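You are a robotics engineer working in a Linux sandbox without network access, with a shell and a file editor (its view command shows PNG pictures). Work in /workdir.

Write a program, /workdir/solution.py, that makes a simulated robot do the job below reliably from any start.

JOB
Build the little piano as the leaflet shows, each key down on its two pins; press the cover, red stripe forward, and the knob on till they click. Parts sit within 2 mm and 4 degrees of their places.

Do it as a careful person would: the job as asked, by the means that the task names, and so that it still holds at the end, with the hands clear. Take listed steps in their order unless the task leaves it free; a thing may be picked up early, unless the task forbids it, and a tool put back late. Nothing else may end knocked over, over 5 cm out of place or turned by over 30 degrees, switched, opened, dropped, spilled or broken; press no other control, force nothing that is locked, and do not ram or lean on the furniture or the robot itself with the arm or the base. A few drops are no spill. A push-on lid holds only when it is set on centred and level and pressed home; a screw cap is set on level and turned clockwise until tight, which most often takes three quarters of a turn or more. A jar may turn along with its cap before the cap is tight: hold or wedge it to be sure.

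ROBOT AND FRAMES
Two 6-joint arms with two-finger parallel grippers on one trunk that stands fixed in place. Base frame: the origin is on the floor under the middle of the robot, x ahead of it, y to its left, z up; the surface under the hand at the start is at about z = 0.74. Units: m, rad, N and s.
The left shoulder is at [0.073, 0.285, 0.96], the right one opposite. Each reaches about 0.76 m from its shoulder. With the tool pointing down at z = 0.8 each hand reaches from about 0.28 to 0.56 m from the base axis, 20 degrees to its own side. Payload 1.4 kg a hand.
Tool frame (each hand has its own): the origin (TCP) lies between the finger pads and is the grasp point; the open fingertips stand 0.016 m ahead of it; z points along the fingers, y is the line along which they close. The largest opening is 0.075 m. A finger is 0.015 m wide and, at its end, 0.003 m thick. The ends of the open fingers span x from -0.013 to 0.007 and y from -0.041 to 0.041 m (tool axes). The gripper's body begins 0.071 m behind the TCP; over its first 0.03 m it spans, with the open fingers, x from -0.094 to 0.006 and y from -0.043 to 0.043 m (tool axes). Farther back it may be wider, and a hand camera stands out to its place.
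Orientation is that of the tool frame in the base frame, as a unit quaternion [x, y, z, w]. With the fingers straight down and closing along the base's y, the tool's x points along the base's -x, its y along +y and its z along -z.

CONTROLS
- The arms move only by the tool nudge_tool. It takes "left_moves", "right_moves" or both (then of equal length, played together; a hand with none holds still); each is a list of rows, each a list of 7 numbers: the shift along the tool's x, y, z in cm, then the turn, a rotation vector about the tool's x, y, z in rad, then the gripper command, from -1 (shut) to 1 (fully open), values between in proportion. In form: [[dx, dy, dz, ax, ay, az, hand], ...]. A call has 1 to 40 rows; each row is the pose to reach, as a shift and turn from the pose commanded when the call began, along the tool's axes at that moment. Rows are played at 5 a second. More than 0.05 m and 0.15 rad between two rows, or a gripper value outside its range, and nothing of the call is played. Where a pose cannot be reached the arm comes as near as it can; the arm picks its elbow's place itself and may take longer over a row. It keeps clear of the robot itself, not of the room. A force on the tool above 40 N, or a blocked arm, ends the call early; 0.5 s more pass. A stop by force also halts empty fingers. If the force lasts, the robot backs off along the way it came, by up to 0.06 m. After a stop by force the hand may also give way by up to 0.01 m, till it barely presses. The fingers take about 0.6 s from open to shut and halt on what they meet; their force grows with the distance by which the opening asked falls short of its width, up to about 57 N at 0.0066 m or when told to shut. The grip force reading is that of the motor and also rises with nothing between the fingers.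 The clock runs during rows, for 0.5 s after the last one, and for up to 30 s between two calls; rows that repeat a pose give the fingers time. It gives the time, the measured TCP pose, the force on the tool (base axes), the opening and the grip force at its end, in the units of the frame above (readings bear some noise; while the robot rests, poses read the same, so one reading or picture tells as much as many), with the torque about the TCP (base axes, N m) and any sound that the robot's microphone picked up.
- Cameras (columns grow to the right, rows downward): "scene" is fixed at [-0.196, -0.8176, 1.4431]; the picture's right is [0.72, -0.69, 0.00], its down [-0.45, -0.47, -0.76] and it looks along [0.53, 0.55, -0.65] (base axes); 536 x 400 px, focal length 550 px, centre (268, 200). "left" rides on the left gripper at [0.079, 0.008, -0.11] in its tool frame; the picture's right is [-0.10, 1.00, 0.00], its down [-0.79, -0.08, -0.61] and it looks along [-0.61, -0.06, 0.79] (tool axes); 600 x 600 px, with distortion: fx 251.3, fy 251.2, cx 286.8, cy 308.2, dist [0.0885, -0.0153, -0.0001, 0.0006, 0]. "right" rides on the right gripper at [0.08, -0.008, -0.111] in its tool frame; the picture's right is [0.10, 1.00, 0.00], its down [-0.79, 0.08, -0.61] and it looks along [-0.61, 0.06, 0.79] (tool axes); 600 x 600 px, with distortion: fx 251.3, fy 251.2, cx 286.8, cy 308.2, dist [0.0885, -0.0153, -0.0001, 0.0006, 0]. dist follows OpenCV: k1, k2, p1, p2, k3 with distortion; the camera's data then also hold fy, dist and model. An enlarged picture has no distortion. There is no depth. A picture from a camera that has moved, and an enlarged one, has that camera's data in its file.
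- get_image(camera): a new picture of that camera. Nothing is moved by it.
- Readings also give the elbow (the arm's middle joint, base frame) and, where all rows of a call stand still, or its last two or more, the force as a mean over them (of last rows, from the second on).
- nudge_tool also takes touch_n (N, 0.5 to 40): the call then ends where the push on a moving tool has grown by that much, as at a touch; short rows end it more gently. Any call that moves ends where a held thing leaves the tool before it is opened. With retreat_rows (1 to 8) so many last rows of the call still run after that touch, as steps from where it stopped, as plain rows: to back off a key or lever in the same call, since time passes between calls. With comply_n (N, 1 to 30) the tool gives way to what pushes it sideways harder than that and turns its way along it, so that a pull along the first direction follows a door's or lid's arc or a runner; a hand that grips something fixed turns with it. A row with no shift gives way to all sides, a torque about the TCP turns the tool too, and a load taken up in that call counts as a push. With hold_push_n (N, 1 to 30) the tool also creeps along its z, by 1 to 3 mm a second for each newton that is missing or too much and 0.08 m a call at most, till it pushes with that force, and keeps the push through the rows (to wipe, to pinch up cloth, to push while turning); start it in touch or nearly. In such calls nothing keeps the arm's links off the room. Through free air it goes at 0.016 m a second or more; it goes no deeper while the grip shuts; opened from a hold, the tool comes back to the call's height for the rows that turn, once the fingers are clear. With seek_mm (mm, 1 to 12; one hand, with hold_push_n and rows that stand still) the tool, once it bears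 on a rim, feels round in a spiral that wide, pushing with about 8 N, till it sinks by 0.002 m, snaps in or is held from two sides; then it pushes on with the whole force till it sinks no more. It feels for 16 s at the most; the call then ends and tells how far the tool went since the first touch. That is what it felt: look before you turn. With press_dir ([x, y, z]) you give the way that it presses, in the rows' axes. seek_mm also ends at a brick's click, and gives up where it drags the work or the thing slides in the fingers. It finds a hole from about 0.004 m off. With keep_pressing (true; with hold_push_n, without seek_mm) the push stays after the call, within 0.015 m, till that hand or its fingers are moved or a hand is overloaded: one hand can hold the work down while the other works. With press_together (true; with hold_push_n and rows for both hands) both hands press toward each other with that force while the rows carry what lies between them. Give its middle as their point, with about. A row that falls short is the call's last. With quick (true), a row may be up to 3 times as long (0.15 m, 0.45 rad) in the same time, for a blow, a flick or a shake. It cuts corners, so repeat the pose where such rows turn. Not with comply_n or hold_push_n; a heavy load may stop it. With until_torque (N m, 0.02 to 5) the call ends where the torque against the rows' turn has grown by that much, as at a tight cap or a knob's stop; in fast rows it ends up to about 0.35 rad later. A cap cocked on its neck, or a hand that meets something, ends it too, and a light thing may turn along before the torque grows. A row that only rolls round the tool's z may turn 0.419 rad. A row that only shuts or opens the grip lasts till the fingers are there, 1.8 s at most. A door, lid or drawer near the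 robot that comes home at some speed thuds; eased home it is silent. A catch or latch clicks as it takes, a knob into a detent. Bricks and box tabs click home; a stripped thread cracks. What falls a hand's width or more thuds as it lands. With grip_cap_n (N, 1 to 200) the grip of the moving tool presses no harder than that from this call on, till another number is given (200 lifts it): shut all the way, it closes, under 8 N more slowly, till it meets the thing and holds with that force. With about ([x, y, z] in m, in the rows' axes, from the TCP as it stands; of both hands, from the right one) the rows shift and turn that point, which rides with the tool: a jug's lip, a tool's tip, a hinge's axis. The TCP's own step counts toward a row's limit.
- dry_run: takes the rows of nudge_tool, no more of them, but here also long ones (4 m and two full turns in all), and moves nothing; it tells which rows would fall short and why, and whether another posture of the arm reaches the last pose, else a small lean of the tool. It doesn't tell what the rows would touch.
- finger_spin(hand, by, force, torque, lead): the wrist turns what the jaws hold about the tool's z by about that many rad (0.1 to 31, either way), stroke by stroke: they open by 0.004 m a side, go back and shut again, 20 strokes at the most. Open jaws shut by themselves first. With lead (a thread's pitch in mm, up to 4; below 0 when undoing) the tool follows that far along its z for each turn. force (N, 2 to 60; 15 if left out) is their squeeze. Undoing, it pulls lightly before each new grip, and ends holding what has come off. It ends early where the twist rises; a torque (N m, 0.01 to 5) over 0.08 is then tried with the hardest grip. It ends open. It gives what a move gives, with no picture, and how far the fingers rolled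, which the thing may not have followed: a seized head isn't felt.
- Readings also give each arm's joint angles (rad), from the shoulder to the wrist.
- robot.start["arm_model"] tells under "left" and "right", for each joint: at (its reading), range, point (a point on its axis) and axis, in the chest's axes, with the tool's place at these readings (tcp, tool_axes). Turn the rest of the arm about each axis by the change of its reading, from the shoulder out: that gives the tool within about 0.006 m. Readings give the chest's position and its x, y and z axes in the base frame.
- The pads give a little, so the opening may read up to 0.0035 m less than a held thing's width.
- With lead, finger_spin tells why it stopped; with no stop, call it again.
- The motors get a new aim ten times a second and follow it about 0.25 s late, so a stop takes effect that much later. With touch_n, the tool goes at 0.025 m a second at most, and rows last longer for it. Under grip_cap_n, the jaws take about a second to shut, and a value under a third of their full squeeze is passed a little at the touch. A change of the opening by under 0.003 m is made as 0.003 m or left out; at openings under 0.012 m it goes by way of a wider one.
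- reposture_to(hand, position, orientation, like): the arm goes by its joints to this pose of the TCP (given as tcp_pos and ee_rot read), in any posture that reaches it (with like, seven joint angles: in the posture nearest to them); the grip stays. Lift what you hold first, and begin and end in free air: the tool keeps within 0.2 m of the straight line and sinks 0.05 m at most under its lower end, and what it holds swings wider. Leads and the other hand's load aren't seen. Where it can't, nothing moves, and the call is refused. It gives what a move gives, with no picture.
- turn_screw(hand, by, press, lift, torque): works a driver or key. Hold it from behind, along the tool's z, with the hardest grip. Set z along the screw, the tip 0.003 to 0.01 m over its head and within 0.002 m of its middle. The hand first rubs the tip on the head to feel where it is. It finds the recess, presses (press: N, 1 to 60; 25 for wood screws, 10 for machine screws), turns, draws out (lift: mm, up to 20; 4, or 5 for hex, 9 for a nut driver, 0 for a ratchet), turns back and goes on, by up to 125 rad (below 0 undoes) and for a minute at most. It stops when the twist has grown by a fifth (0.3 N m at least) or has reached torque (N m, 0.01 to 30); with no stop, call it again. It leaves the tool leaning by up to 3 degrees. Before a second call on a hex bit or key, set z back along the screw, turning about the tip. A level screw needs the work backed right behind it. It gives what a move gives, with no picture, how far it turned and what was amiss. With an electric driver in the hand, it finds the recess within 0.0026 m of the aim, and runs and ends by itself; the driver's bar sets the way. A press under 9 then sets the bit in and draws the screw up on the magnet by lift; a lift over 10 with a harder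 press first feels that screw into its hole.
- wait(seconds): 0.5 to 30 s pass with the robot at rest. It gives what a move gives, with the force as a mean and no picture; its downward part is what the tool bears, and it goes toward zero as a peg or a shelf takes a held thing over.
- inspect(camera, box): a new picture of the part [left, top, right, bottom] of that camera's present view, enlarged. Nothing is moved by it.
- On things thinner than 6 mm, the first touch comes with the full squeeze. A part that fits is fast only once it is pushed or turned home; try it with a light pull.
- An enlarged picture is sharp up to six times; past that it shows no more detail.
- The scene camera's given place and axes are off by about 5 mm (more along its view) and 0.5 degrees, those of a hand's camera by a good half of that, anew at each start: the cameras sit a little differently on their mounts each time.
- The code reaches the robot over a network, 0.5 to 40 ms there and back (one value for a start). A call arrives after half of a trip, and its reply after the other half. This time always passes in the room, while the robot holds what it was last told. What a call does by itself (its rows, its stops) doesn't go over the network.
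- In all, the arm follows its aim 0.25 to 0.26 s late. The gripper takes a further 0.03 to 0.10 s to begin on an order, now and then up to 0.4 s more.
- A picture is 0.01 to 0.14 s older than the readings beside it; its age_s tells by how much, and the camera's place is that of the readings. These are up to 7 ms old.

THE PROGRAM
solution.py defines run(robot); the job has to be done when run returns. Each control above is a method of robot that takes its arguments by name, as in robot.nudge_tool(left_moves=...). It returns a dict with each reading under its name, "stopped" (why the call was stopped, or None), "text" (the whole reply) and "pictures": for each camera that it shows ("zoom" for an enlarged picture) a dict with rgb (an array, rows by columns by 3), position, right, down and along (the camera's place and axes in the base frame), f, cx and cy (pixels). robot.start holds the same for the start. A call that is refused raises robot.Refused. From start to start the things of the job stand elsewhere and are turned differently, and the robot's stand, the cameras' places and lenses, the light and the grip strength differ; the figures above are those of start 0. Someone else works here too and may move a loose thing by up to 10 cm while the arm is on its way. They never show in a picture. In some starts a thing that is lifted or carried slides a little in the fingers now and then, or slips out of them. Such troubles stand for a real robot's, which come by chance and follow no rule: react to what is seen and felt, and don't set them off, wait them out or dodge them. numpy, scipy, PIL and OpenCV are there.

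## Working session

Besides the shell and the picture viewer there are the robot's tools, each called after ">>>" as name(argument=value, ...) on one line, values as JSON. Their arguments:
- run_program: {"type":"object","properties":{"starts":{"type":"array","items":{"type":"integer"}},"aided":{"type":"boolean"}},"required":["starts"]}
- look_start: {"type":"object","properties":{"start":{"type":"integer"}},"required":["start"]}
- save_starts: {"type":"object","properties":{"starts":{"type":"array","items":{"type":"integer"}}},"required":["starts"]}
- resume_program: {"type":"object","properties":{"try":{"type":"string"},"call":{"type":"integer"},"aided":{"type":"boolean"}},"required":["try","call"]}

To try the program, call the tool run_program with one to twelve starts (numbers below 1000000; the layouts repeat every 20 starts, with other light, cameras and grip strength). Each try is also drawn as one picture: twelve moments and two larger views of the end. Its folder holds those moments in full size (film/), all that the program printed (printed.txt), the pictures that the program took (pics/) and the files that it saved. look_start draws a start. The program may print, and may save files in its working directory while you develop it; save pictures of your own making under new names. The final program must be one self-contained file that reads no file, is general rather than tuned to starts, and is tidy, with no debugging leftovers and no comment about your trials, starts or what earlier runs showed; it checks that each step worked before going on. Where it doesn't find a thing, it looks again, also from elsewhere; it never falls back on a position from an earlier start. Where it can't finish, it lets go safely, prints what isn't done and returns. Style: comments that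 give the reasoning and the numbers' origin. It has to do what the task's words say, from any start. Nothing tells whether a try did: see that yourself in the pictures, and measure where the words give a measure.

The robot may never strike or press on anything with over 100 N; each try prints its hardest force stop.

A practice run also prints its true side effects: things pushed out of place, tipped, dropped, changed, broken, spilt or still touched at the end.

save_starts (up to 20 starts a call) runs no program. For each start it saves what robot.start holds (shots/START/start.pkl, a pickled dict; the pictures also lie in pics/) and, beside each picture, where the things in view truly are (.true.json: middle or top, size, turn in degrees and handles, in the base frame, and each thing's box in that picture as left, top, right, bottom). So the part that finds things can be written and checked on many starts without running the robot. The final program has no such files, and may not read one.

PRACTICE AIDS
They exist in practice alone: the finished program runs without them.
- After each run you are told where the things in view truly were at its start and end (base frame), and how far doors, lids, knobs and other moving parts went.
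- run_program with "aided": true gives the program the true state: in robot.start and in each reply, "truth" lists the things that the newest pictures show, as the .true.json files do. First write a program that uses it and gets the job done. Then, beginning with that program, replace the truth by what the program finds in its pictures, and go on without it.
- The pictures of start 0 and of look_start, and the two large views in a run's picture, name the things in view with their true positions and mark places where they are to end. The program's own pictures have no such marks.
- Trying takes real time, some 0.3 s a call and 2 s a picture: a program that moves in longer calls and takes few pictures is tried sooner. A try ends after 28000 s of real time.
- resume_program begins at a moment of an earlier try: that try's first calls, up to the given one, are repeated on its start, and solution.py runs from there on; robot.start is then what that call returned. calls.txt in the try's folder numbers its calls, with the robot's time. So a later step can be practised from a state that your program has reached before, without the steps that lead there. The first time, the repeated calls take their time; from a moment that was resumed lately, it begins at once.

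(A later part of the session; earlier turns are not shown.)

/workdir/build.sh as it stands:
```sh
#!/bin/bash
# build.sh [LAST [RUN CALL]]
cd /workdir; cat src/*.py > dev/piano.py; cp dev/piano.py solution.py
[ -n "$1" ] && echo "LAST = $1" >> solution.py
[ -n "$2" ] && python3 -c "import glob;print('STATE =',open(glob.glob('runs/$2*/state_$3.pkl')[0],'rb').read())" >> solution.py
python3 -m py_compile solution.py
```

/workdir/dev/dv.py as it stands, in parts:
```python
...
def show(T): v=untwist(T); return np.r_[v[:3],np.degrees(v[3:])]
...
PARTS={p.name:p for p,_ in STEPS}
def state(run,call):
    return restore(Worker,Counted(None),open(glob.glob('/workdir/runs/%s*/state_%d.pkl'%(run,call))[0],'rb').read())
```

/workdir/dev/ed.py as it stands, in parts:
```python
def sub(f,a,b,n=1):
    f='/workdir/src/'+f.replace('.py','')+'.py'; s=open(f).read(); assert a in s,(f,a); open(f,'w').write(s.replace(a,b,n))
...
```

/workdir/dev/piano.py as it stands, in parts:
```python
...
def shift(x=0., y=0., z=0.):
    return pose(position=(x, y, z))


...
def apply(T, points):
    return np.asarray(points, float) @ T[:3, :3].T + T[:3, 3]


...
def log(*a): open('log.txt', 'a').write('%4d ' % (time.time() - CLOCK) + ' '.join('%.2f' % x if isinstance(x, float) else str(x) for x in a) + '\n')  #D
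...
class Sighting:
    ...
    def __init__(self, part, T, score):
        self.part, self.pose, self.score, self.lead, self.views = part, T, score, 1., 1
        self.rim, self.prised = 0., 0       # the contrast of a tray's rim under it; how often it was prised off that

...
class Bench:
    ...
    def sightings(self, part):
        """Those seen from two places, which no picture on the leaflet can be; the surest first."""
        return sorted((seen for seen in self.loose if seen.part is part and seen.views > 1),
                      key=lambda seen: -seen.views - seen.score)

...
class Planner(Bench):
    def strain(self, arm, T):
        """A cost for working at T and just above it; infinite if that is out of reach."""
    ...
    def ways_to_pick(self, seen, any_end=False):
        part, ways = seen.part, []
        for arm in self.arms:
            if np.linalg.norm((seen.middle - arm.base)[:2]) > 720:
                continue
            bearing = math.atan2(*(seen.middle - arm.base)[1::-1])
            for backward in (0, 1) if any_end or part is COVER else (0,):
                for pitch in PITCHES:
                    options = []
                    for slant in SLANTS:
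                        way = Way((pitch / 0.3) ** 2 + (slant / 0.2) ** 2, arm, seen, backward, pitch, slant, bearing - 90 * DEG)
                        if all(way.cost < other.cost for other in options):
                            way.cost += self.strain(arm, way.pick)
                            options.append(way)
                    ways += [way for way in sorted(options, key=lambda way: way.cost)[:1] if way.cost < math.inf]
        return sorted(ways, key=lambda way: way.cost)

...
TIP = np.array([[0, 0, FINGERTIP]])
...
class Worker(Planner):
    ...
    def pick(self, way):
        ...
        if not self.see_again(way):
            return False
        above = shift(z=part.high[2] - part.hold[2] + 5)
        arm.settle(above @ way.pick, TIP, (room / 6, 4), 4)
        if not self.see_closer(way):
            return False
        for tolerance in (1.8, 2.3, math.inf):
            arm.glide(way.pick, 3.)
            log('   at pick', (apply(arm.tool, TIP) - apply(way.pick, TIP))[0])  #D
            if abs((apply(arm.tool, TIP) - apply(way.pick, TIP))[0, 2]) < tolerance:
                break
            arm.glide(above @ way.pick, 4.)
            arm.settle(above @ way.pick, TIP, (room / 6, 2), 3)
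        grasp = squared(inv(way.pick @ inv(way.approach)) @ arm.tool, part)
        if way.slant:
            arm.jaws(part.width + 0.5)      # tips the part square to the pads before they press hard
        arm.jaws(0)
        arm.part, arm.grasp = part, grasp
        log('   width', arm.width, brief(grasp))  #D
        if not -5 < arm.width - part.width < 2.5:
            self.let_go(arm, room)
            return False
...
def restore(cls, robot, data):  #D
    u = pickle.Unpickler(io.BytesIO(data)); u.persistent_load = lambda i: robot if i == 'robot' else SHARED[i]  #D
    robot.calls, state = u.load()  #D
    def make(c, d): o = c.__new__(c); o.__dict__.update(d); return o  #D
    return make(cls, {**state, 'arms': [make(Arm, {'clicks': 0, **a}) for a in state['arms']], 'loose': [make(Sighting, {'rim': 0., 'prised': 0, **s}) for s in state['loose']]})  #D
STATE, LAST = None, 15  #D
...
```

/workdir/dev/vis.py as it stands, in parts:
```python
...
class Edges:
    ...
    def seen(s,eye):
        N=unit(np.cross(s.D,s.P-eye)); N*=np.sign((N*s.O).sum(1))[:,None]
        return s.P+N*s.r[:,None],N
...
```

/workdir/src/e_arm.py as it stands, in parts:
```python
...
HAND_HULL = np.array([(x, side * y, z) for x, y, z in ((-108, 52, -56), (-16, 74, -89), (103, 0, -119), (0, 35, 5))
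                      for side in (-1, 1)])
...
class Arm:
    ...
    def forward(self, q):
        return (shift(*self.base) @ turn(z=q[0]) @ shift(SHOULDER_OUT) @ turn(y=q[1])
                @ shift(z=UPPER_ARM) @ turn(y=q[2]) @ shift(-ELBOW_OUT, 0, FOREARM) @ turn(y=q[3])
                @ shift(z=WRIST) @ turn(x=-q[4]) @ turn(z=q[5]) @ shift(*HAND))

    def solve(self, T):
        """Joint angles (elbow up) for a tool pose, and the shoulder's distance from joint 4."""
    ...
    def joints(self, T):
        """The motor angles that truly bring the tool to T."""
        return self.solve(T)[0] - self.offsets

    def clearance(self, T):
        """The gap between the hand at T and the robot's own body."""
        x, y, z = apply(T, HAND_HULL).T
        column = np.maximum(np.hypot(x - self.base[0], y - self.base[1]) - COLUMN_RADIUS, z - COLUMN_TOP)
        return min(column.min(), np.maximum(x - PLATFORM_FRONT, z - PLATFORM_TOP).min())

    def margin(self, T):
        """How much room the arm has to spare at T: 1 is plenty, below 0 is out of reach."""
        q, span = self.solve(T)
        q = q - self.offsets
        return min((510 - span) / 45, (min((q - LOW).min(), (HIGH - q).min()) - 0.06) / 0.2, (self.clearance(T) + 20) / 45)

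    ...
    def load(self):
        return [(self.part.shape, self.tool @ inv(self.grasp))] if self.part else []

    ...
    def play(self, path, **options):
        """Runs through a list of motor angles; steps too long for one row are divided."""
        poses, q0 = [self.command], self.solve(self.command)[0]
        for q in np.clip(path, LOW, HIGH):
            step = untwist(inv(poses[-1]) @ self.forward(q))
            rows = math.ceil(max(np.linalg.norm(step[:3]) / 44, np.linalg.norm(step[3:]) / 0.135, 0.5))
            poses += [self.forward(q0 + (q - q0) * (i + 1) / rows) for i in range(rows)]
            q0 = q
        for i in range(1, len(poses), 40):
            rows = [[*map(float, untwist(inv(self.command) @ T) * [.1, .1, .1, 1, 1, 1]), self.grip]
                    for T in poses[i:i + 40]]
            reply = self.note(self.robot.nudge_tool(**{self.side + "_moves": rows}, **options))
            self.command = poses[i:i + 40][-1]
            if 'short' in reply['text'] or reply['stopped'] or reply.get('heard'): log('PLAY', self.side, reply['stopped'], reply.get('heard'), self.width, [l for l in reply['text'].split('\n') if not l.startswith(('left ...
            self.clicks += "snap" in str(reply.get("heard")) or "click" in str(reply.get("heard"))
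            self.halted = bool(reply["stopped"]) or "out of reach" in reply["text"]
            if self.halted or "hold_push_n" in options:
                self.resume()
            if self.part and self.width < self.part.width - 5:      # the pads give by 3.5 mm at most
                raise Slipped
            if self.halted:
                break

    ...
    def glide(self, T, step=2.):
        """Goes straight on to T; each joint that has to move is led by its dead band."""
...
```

```bash
cd /workdir; ./build.sh; cd dev; cat > t43.py <<'E'
from dv import *
for run,call in (('042_start38',354),):
    w=state(run,call); s=w.sightings(PARTS['B'])[0]; print(show(s.pose))
    for way in w.ways_to_pick(s)[:6]:
        a=way.arm; print(way.note, show(way.pick), a.clearance(way.pick), a.margin(way.pick), a.solve(way.pick), a.offsets)
        T=a.forward(a.joints(way.pick)); print('   as read',show(T), a.clearance(T)); print(apply(T,HAND_HULL).round(0).tolist())
E
python3 t43.py; grep -l "dry_run" *.py; ls ../runs | head -50 | tr '\n' ' '; cat reach2.py | head -60
```

```text
[ 200.53 -228.93  742.47    0.11    0.94  178.79]
right back0 pitch0 slant-6 cost0.3 [ 202.13 -233.75  763.43 -125.75 -123.05    7.18] -10.091178879336667 0.22019602490362963 (array([0.15, 0.09, 2.78, 0.38, 0.01, 1.74]), 154.39612748694628) [ 0.01 -0.01  0.02  0.02 -0.03 -0.03]
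   as read [ 213.74 -228.97  765.38 -127.83 -120.44    3.72] -3.491670198647199
[[160.0, -335.0, 823.0], [264.0, -341.0, 815.0], [147.0, -243.0, 860.0], [294.0, -252.0, 847.0], [230.0, -129.0, 886.0], [230.0, -129.0, 886.0], [179.0, -227.0, 763.0], [248.0, -231.0, 757.0]]
right back0 pitch-10 slant-6 cost0.6 [ 202.04 -236.52  763.22 -121.39 -117.69   -3.67] -13.207581813207469 0.15094262637316735 (array([-0.04,  0.14,  2.8 ,  0.31,  0.16,  1.55]), 148.84613397061548) [ 0.01 -0.01  0.02  0.02 -0.03 -0.03]
   as read [ 214.52 -234.03  765.44 -123.38 -115.41   -6.98] -4.08767326755185
[[159.0, -348.0, 804.0], [262.0, -354.0, 796.0], [146.0, -263.0, 856.0], [293.0, -271.0, 843.0], [230.0, -156.0, 901.0], [230.0, -156.0, 901.0], [179.0, -231.0, 763.0], [249.0, -235.0, 758.0]]
right back0 pitch10 slant-6 cost0.6 [ 202.16 -230.97  763.16  125.21  123.66  -18.19] -9.108691757339216 0.15021595320944076 (array([ 0.34,  0.12,  2.72,  0.47, -0.14,  1.93]), 168.26643832981733) [ 0.01 -0.01  0.02  0.02 -0.03 -0.03]
   as read [ 212.45 -224.32  764.18  128.49  121.83  -14.92] -3.534003952967737
[[161.0, -320.0, 840.0], [264.0, -326.0, 831.0], [146.0, -223.0, 861.0], [294.0, -232.0, 848.0], [228.0, -105.0, 866.0], [228.0, -105.0, 866.0], [177.0, -223.0, 762.0], [247.0, -227.0, 756.0]]
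left back0 pitch20 slant-6 cost1.6 [ 202.14 -228.28  762.41  118.7   118.35  -27.99] -11.333520438371124 0.1925884347028639 (array([-1.27,  1.2 ,  0.82,  0.81, -0.21,  0.27]), 494.62857917360935) [-0.02 -0.    0.01  0.02  0.03 -0.01]
   as read [ 209.23 -232.48  765.37  117.87  117.65  -30.74] -2.976624028720096
[[167.0, -310.0, 864.0], [270.0, -313.0, 851.0], [147.0, -212.0, 862.0], [294.0, -215.0, 844.0], [221.0, -92.0, 836.0], [221.0, -92.0, 836.0], [174.0, -233.0, 765.0], [243.0, -235.0, 757.0]]
right back0 pitch-20 slant-6 cost1.6 [ 201.91 -239.22  762.53 -116.55 -111.94  -13.76] -14.352210924678275 0.12550642389603833 (array([-0.23,  0.26,  2.78,  0.27,  0.31,  1.36]), 152.57471806983358) [ 0.01 -0.01  0.02  0.02 -0.03 -0.03]
   as read [ 214.71 -239.05  764.34 -118.52 -109.94  -16.84] -5.342660976848208
[[157.0, -357.0, 783.0], [260.0, -363.0, 774.0], [145.0, -281.0, 848.0], [292.0, -290.0, 836.0], [230.0, -185.0, 911.0], [230.0, -185.0, 911.0], [180.0, -235.0, 763.0], [249.0, -239.0, 757.0]]
left back0 pitch28 slant-6 cost2.9 [ 202.09 -226.25  761.49  113.27  113.81  -35.21] -11.788625013429737 0.1824749997015614 (array([-1.25,  1.04,  1.18,  0.47, -0.25,  0.26]), 460.34084016936106) [-0.02 -0.    0.01  0.02  0.03 -0.01]
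   as read [ 209.27 -230.44  765.23  112.49  112.85  -37.66] -3.2422758846905424
[[168.0, -294.0, 874.0], [271.0, -297.0, 861.0], [147.0, -197.0, 858.0], [294.0, -202.0, 841.0], [220.0, -82.0, 815.0], [220.0, -82.0, 815.0], [174.0, -232.0, 765.0], [243.0, -234.0, 757.0]]
e3.py
piano.py
002_start1 003_start7 004_start7 005_start9 006_start9 007_start9 008_start9 009_start1 009_start14 010_start9 011_start9 012_start8 015_start116 015_start23 016_start137 016_start151 016_start162 016_start46 016_start67 016_start90 017_start9 018_start9 019_start3 020_start8 021_start8 022_start8 023_start8 024_start8 025_start8 026_start28 027_start28 028_start20 028_start21 028_start22 028_start24 028_start25 028_start43 029_start21 030_start21 031_start21 031_start24 031_start26 031_start27 031_start29 031_start30 031_start31 031_start32 032_start26 033_start26 034_start26 import json,pickle,numpy as np
from vis import *
def ik(T,side):
    x,z=T[:3,0],T[:3,2]; W=T[:3,3]-43.8*x-166.3*z-(60,300*side,959.9)
    q1=np.arctan2(W[1],W[0]); R=rot([0,0,-q1]); x,z,W=R@x,R@z,R@W
    d=unit([z[0],0,z[2]]); q5=np.arcsin(z[1]); P=W-74*d-(20,0,0); L=np.hypot(P[0],P[2]); a,b=264,np.hypot(245,60.1)
    if L>a+b-0.01: return None,L
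    q2=np.arctan2(P[0],P[2])-np.arccos((a*a+L*L-b*b)/(2*a*L))
    bend=np.pi-np.arccos((a*a+b*b-L*L)/(2*a*b)); q3=bend+np.arctan2(60.1,245)
    q4=np.arctan2(d[0],d[2])%(2*np.pi)-q2-q3
    u=np.array([d[2],0,-d[0]]); v=np.cross(z,u); q6=np.arctan2(x@v,x@u)
    return np.array([q1,q2,q3,q4,np.pi/2-q5,q6]),L
def ok(T,side,Lmax=500):
    for dz in (0,35):
        q,L=ik(pose(p=(0,0,dz))@T,side)
        if q is None or L>Lmax or abs(q[5])>2.06-0.15 or abs(q[3])>1.536-0.05 or q[2]>2.9: return False
    return True
def things(i):
    T={}
    for c in ['scene','left','right']:
        for t in json.load(open(f'../shots/{i}/pics/000_{c}.true.json'))['things']: T[(t['name'],tuple(t['centre']))]=t
    return list(T.values())
def P(t): return pose(rot([0,0,np.radians(t['yaw'])]),(t['centre'][0]*1000,t['centre'][1]*1000,740))
def grasp(flip,pitch,roll=0):
    # tool x = +y of the key (camera at the rear) for flip 0
    R=np.array([[0,1,0],[1,0,0],[0,0,-1.]]).T
    return pose(rot([0,0,np.pi*flip])@R@rot([np.radians(roll),0,0])@rot([0,np.radians(pitch),0]))
WH=[-69.7,-41.75,-13.8,0.3,27,54,81,99.25]; SH=[-55.85,-27.65,13.64,40.5,67.36]
if __name__=='__main__':
    import kin
    s=pickle.load(open('../shots/0/start.pkl','rb')); k=kin.Kin(s,'right'); q=np.array([.3,.8,1.1,1.2,1.3,.7]); T=k.fk(q); T[:3,3]*=1000; print(ik(T,-1))
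    for i in range(20):
        th=things(i); B=P([t for t in th if t['name']=='key bed'][0]); out=[]
        for side in (1,-1):
            for flip in (0,1):
                o=''
                for x,y in [(x,0) for x in WH]+[(x,15) for x in SH]:
                    ps=[p for p in (0,10,-10,20,-20) if ok(B@pose(p=(x,y,50))@grasp(flip,p),side)]
                    o+='.' if not ps else '0' if ps[0]==0 else '1' if abs(ps[0])==10 else '2'
                out.append('LR'[side<0]+'rf'[flip]+' '+o[:8]+' '+o[8:])
        print('%2d'%i,'%4.0f %4.0f %5.0f'%(B[0,3],B[1,3],np.degrees(np.arctan2(B[1,0],B[0,0]))),' | '.join(out))
```

```bash
cd /workdir; grep -l SLIPPED runs/*/log.txt; grep -h -B6 SLIPPED runs/0[2-4]*/log.txt | cut -c1-200 | head -90; ls runs | sed -n '50,200p' | tr '\n' ' '
```

```text
runs/031_start26/log.txt
runs/031_start32/log.txt
runs/042_start37/log.txt
 300    closer 0.93 [ 0.8 -1.7 -0.6  0.1 -0.1 -0.4]
 301    at pick [-2.1 -1.5 -1.3]
 301    width 11.30 [   0.     3.3   24.2  127.3 -127.3    0. ]
 316    bed [0. 0.] [ 4.1  0.2 -0.1  0.   0.   0.3]
 316    bed [2.1 2.5] [ 3.3 14.6  0.7 -0.   0.  -0.9]
 362 PLAY left stopped in row 17 (left hand): the held thing left the tool; the commanded pose is now the measured one None 0.00 ['t: 313.2', "left joints allow a turn about the tool's z of: [3.142, -
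 363 SLIPPED [246.2 -61.6 851.9   4.9 178.3   1.5]
--
 256    width 12.30 [   0.     6.7   22.3 -127.2  127.2    0.1]
 272    bed [0.7 3.1] [ 0.2 -3.8 -2.  -0.1 -0.2  0.6]
 272    bed [0.9 4.2] [ 8.1  0.9 -2.5 -0.1 -0.2  2.9]
 316    bed [50.3 10.3] [ 1.5 -0.6  0.3  0.2 -0.2 -0.4]
 316    bed [22.4 40.3] [ 2.4 -3.8  8.1 -0.2 -0.9  3.2]
 340 PLAY left stopped in row 13 (left hand): the held thing left the tool; the commanded pose is now the measured one thud 0.00 ['t: 252.4', "left joints allow a turn about the tool's z of: [2.967, -
 341 SLIPPED [ 317.3  102.7  885.6   24.8 -177.9   -0.7]
--
 366    bed [41.  76.2] [  7.6 -17.8   8.5   0.3  -1.3   3.6]
 366    held [19.4 16.6] [11.8  2. ] [-1.3 -1.2 -0.6 -0.2 -0.1  0.7]
 367    hold [22.9 38.5] [13.8  9.8] [ -1.2   4.    1.5 -10.2  -0.1   0.8]
 377    bed [31.8 71.7] [ 2.2 -2.6  2.9  0.1 -0.6  0.7]
 377    bed [36.6 72.4] [ 2.3 -2.7  2.9  0.2 -0.8  0.5]
 391 PLAY left stopped in row 18 (left hand): the held thing left the tool; the commanded pose is now the measured one None 0.00 ['t: 292.2', "left joints allow a turn about the tool's z of: [1.571, -
 392 SLIPPED [267.1 430.6 975.9  -0.5 179.4  -0.4]
--
 264    rim 0.01
 265    land [-2.4  0.5 -1.9] [ 0.9 -1.5 -4.7  2.8  0.4  2.5] 289
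 266    closer 0.93 [-0.3 -0.7 -0.4  0.3  0.   0.1]
 267    at pick [-1.7  0.4 -0.7]
 268    width 12.20 [   0.     5.3   24.7  127.2 -127.2    0.1]
 272 PLAY left stopped in row 17 (left hand): the held thing left the tool; the commanded pose is now the measured one None 0.00 ['t: 279.3', "left joints allow a turn about the tool's z of: [2.793, -
 272 SLIPPED [ 374.4   60.4  832.     2.7 -179.5   -1. ]
034_start26 035_start26 036_start26 037_start26 038_start32 039_start26 040_start26 041_start31 042_start33 042_start34 042_start35 042_start36 042_start37 042_start38 042_start39 042_start51 
```

View /workdir/runs/042_start37/film.png

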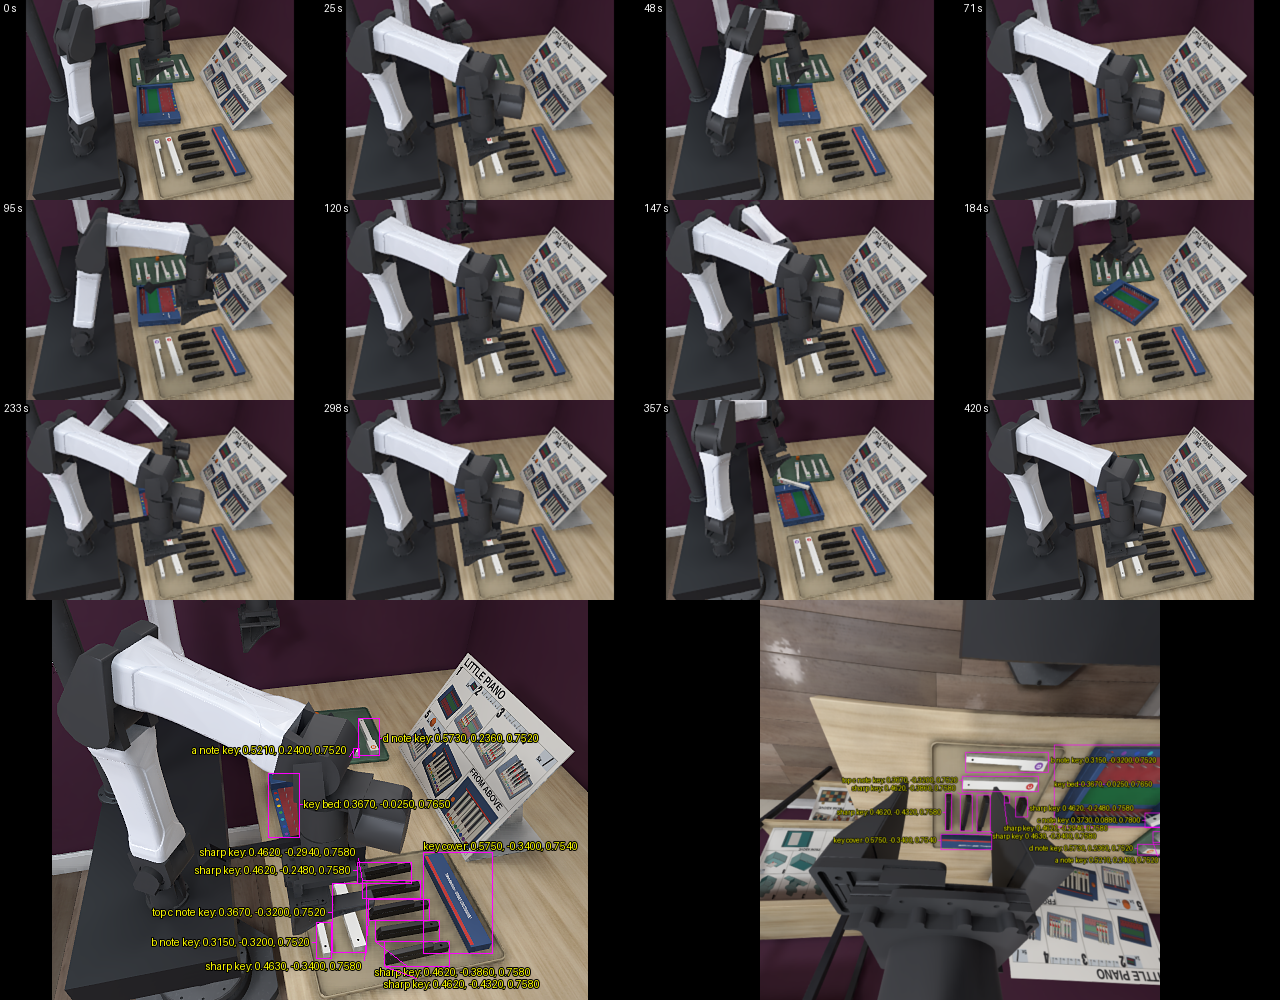

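```bash
cd /workdir/dev; cat ed.py; cat ../exp.sh ../build.sh; cat xh.py; python3 - <<'E'
from ed import *
sub('f_look',"""        self.rim, self.prised = 0., 0 ""","""        self.refused = -math.inf            # the hand's clearance from the robot's body in a pick that fell short
        self.rim, self.prised = 0., 0 """)
sub('h_plan',"""                            way.cost += self.strain(arm, way.pick)
""","""                            way.cost += self.strain(arm, way.pick) + 10 * (arm.clearance(way.pick) < seen.refused + 4)
""")
sub('i_work',"""            log('   at pick', (apply(arm.tool, TIP) - apply(way.pick, TIP))[0])  #D
""","""            log('   at pick', (apply(arm.tool, TIP) - apply(way.pick, TIP))[0])  #D
            if arm.halted:
                seen.refused = arm.clearance(way.pick)
                arm.glide(shift(z=30) @ arm.tool, 4.)
                return False
""")
sub('y_dev',"{'rim': 0., 'prised': 0, **s}","{'rim': 0., 'prised': 0, 'refused': -math.inf, **s}")
sub('e_arm',"""[l for l in reply['text'].split('\\n') if not l.startswith(('left_', 'right_', 'chest'))], self.q, {k: v for k, v in reply.items() if not k.startswith(('left_', 'right_', 'chest', 'text', 'pic'))})""","""[l[-90:] for l in reply['text'].split('\\n') if 'short' in l])""")
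E
cd ..; ./build.sh 7 042_start38 354
```

```text
def sub(f,a,b,n=1):
    f='/workdir/src/'+f.replace('.py','')+'.py'; s=open(f).read(); assert a in s,(f,a); open(f,'w').write(s.replace(a,b,n))
def between(f,a,b,new):
    f='/workdir/src/'+f.replace('.py','')+'.py'; s=open(f).read(); i=s.index(a); j=s.index(b,i) if b else len(s); open(f,'w').write(s[:i]+new+s[j:])
#!/bin/bash
# exp.sh FILE RUN CALL : dev build + experiment file
cd /workdir; ./build.sh 15 $2 $3; cat $1 >> solution.py; python3 -m py_compile solution.py
#!/bin/bash
# build.sh [LAST [RUN CALL]]
cd /workdir; cat src/*.py > dev/piano.py; cp dev/piano.py solution.py
[ -n "$1" ] && echo "LAST = $1" >> solution.py
[ -n "$2" ] && python3 -c "import glob;print('STATE =',open(glob.glob('runs/$2*/state_$3.pkl')[0],'rb').read())" >> solution.py
python3 -m py_compile solution.py

def tell(arm, tag):
    r = arm.robot.get_image(camera=arm.side)
    s = arm.robot.get_image(camera='scene')
    out = {}
    for t in list(r.get('truth', [])) + list(s.get('truth', [])):
        if 'green' in t['name'] or t['name'].startswith(KEYNAME):
            out[t['name'][:5]] = np.r_[np.array(t['centre']) * 1e3, np.array(t['foot_top_z']) * 1e3, t['yaw']]
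    print(tag, *['%s %s' % kv for kv in sorted(out.items())], 'z %.1f' % arm.tool[2, 3], np.array(arm.reply[arm.side + '_wrist_force']))
```

>>> resume_program(try="042_start38", call=354)

```text
start 38: the program ran to its end; ended at 608 s after 57 calls; force stops 0; side effects: none; picture: runs/043_start38/film.png
truly, at the start (base frame, m): key bed middle [0.374, 0.025, 0.765], turned -1.0 degrees; c note key middle [0.264, 0.35, 0.752], turned -3.0 degrees; sharp key middle [0.362, -0.148, 0.758], turned -88.0 degrees; d note key middle [0.471, 0.341, 0.752], turned -1.0 degrees; sharp key middle [0.362, -0.194, 0.758], turned -91.0 degrees; e note key middle [0.212, 0.352, 0.752], turned -1.0 degrees; f note key middle [0.368, 0.345, 0.752], turned 0.0 degrees; sharp key middle [0.363, -0.24, 0.758], turned -90.0 degrees; g note key middle [0.316, 0.347, 0.752], turned -2.0 degrees; sharp key middle [0.362, -0.286, 0.758], turned -92.0 degrees; a note key middle [0.42, 0.343, 0.752], turned -3.0 degrees; sharp key middle [0.362, -0.332, 0.758], turned -89.0 degrees; b note key middle [0.215, -0.22, 0.752], turned 179.0 degrees; top c note key middle [0.267, -0.22, 0.752], turned -179.0 degrees; key cover middle [0.475, -0.24, 0.754], turned -90.0 degrees; volume knob middle [0.452, 0.471, 0.753], turned 95.0 degrees
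truly, at the end (base frame, m): key bed middle [0.294, 0.041, 0.765], turned -88.0 degrees; c note key middle [0.286, 0.107, 0.767], turned -88.0 degrees; sharp key middle [0.353, -0.166, 0.758], turned -87.0 degrees; d note key middle [0.287, 0.084, 0.767], turned -89.0 degrees; sharp key middle [0.355, -0.213, 0.758], turned -90.0 degrees; e note key middle [0.288, 0.061, 0.767], turned -88.0 degrees; f note key middle [0.288, 0.037, 0.767], turned -89.0 degrees; sharp key middle [0.356, -0.258, 0.758], turned -89.0 degrees; g note key middle [0.289, 0.013, 0.767], turned -88.0 degrees; sharp key middle [0.357, -0.304, 0.758], turned -91.0 degrees; a note key middle [0.289, -0.01, 0.767], turned -88.0 degrees; sharp key middle [0.358, -0.351, 0.758], turned -88.0 degrees; b note key middle [0.29, -0.034, 0.767], turned -88.0 degrees; top c note key middle [0.26, -0.24, 0.752], turned -178.0 degrees; key cover middle [0.468, -0.256, 0.754], turned -88.0 degrees; volume knob middle [0.452, 0.471, 0.753], turned 95.0 degrees
built
```

```bash
cd /workdir; python3 -c "
import json
d=json.load(open('shots/0/pics/000_scene.true.json'))
print(d.keys())
for t in d['things']: 
    if t['name'][0] in 'cks' or 'tray' in t['name']: print(t)
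" | cut -c1-420 | head -12; grep CHECKPOINT runs/042_start35/log.txt | tr '\n' ' '; echo; grep CHECKPOINT runs/042_start36/log.txt | tr '\n' ' '; echo;  grep CHECKPOINT runs/042_start37/log.txt | tr '\n' ' '; grep -n "" runs/042_start37/calls.txt | sed -n 200,222p | tr '\n' ' '
```

```text
dict_keys(['time_s', 'things'])
{'name': 'key bed', 'centre': [0.332, -0.132, 0.765], 'size': [0.248, 0.183, 0.05], 'yaw': 173.0, 'tilt': 0, 'foot_top_z': [0.74, 0.79], 'box': [178, 137, 300, 234]}
{'name': 'c note key', 'centre': [0.272, 0.136, 0.752], 'size': [0.022, 0.165, 0.016], 'yaw': 0.0, 'tilt': 0, 'foot_top_z': [0.744, 0.76], 'box': [101, 129, 111, 143]}
{'name': 'sharp key', 'centre': [0.367, -0.357, 0.758], 'size': [0.012, 0.116, 0.028], 'yaw': -88.0, 'tilt': 0, 'foot_top_z': [0.744, 0.771], 'box': [294, 216, 341, 256]}
{'name': 'sharp key', 'centre': [0.367, -0.403, 0.758], 'size': [0.012, 0.116, 0.028], 'yaw': -91.0, 'tilt': 0, 'foot_top_z': [0.744, 0.771], 'box': [312, 228, 362, 269]}
{'name': 'sharp key', 'centre': [0.366, -0.449, 0.758], 'size': [0.012, 0.116, 0.028], 'yaw': -90.0, 'tilt': 0, 'foot_top_z': [0.744, 0.771], 'box': [333, 241, 382, 284]}
{'name': 'sharp key', 'centre': [0.366, -0.495, 0.758], 'size': [0.012, 0.116, 0.028], 'yaw': -92.0, 'tilt': 0, 'foot_top_z': [0.744, 0.771], 'box': [353, 255, 404, 299]}
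{'name': 'sharp key', 'centre': [0.366, -0.541, 0.758], 'size': [0.012, 0.116, 0.028], 'yaw': -89.0, 'tilt': 0, 'foot_top_z': [0.744, 0.771], 'box': [377, 268, 426, 317]}
{'name': 'key cover', 'centre': [0.479, -0.449, 0.754], 'size': [0.217, 0.04, 0.02], 'yaw': -90.0, 'tilt': 0, 'foot_top_z': [0.744, 0.764], 'box': [345, 194, 456, 271]}
 158 CHECKPOINT 96 stock  212 CHECKPOINT 153 C  238 CHECKPOINT 182 D  269 CHECKPOINT 217 E  304 CHECKPOINT 252 F  341 CHECKPOINT 289 G  365 CHECKPOINT 317 A  397 CHECKPOINT 349 B  431 CHECKPOINT 383 top C  470 CHECKPOINT 421 sharp  495 CHECKPOINT 447 sharp  535 CHECKPOINT 482 sharp  563 CHECKPOINT 508 sharp  585 CHECKPOINT 534 sharp  617 CHECKPOINT 565 cover  656 CHECKPOINT 596 knob 
 204 CHECKPOINT 127 stock  223 CHECKPOINT 144 C  258 CHECKPOINT 176 D  288 CHECKPOINT 209 E  319 CHECKPOINT 241 F  350 CHECKPOINT 275 G  389 CHECKPOINT 316 A  442 CHECKPOINT 367 B  472 CHECKPOINT 396 top C  498 CHECKPOINT 425 sharp  524 CHECKPOINT 453 sharp  550 CHECKPOINT 479 sharp  579 CHECKPOINT 505 sharp  610 CHECKPOINT 536 sharp  637 CHECKPOINT 565 cover  814 CHECKPOINT 699 knob 
 204 CHECKPOINT 121 stock  260 CHECKPOINT 178 C 200:200 293.4 s get_image 201:201 297.7 s nudge_tool 202:202 299.4 s nudge_tool 203:203 299.4 s get_image 204:204 302.3 s nudge_tool 205:205 302.3 s get_image 206:206 305.1 s nudge_tool 207:207 307.0 s nudge_tool 208:208 307.0 s get_image 209:209 310.0 s nudge_tool 210:210 310.0 s get_image 211:211 312.9 s nudge_tool 212:212 316.1 s nudge_tool 213:213 316.1 s get_image 214:214 318.2 s nudge_tool 215:215 318.2 s get_image 216:216 322.1 s nudge_tool 217:217 322.1 s get_image 218:218 324.6 s nudge_tool 219:219 324.6 s get_image 220:220 327.5 s nudge_tool 221:221 329.2 s nudge_tool 222:222 329.2 s get_image 
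```

```bash
cd /workdir; ./build.sh
```

```text
(no output)
```

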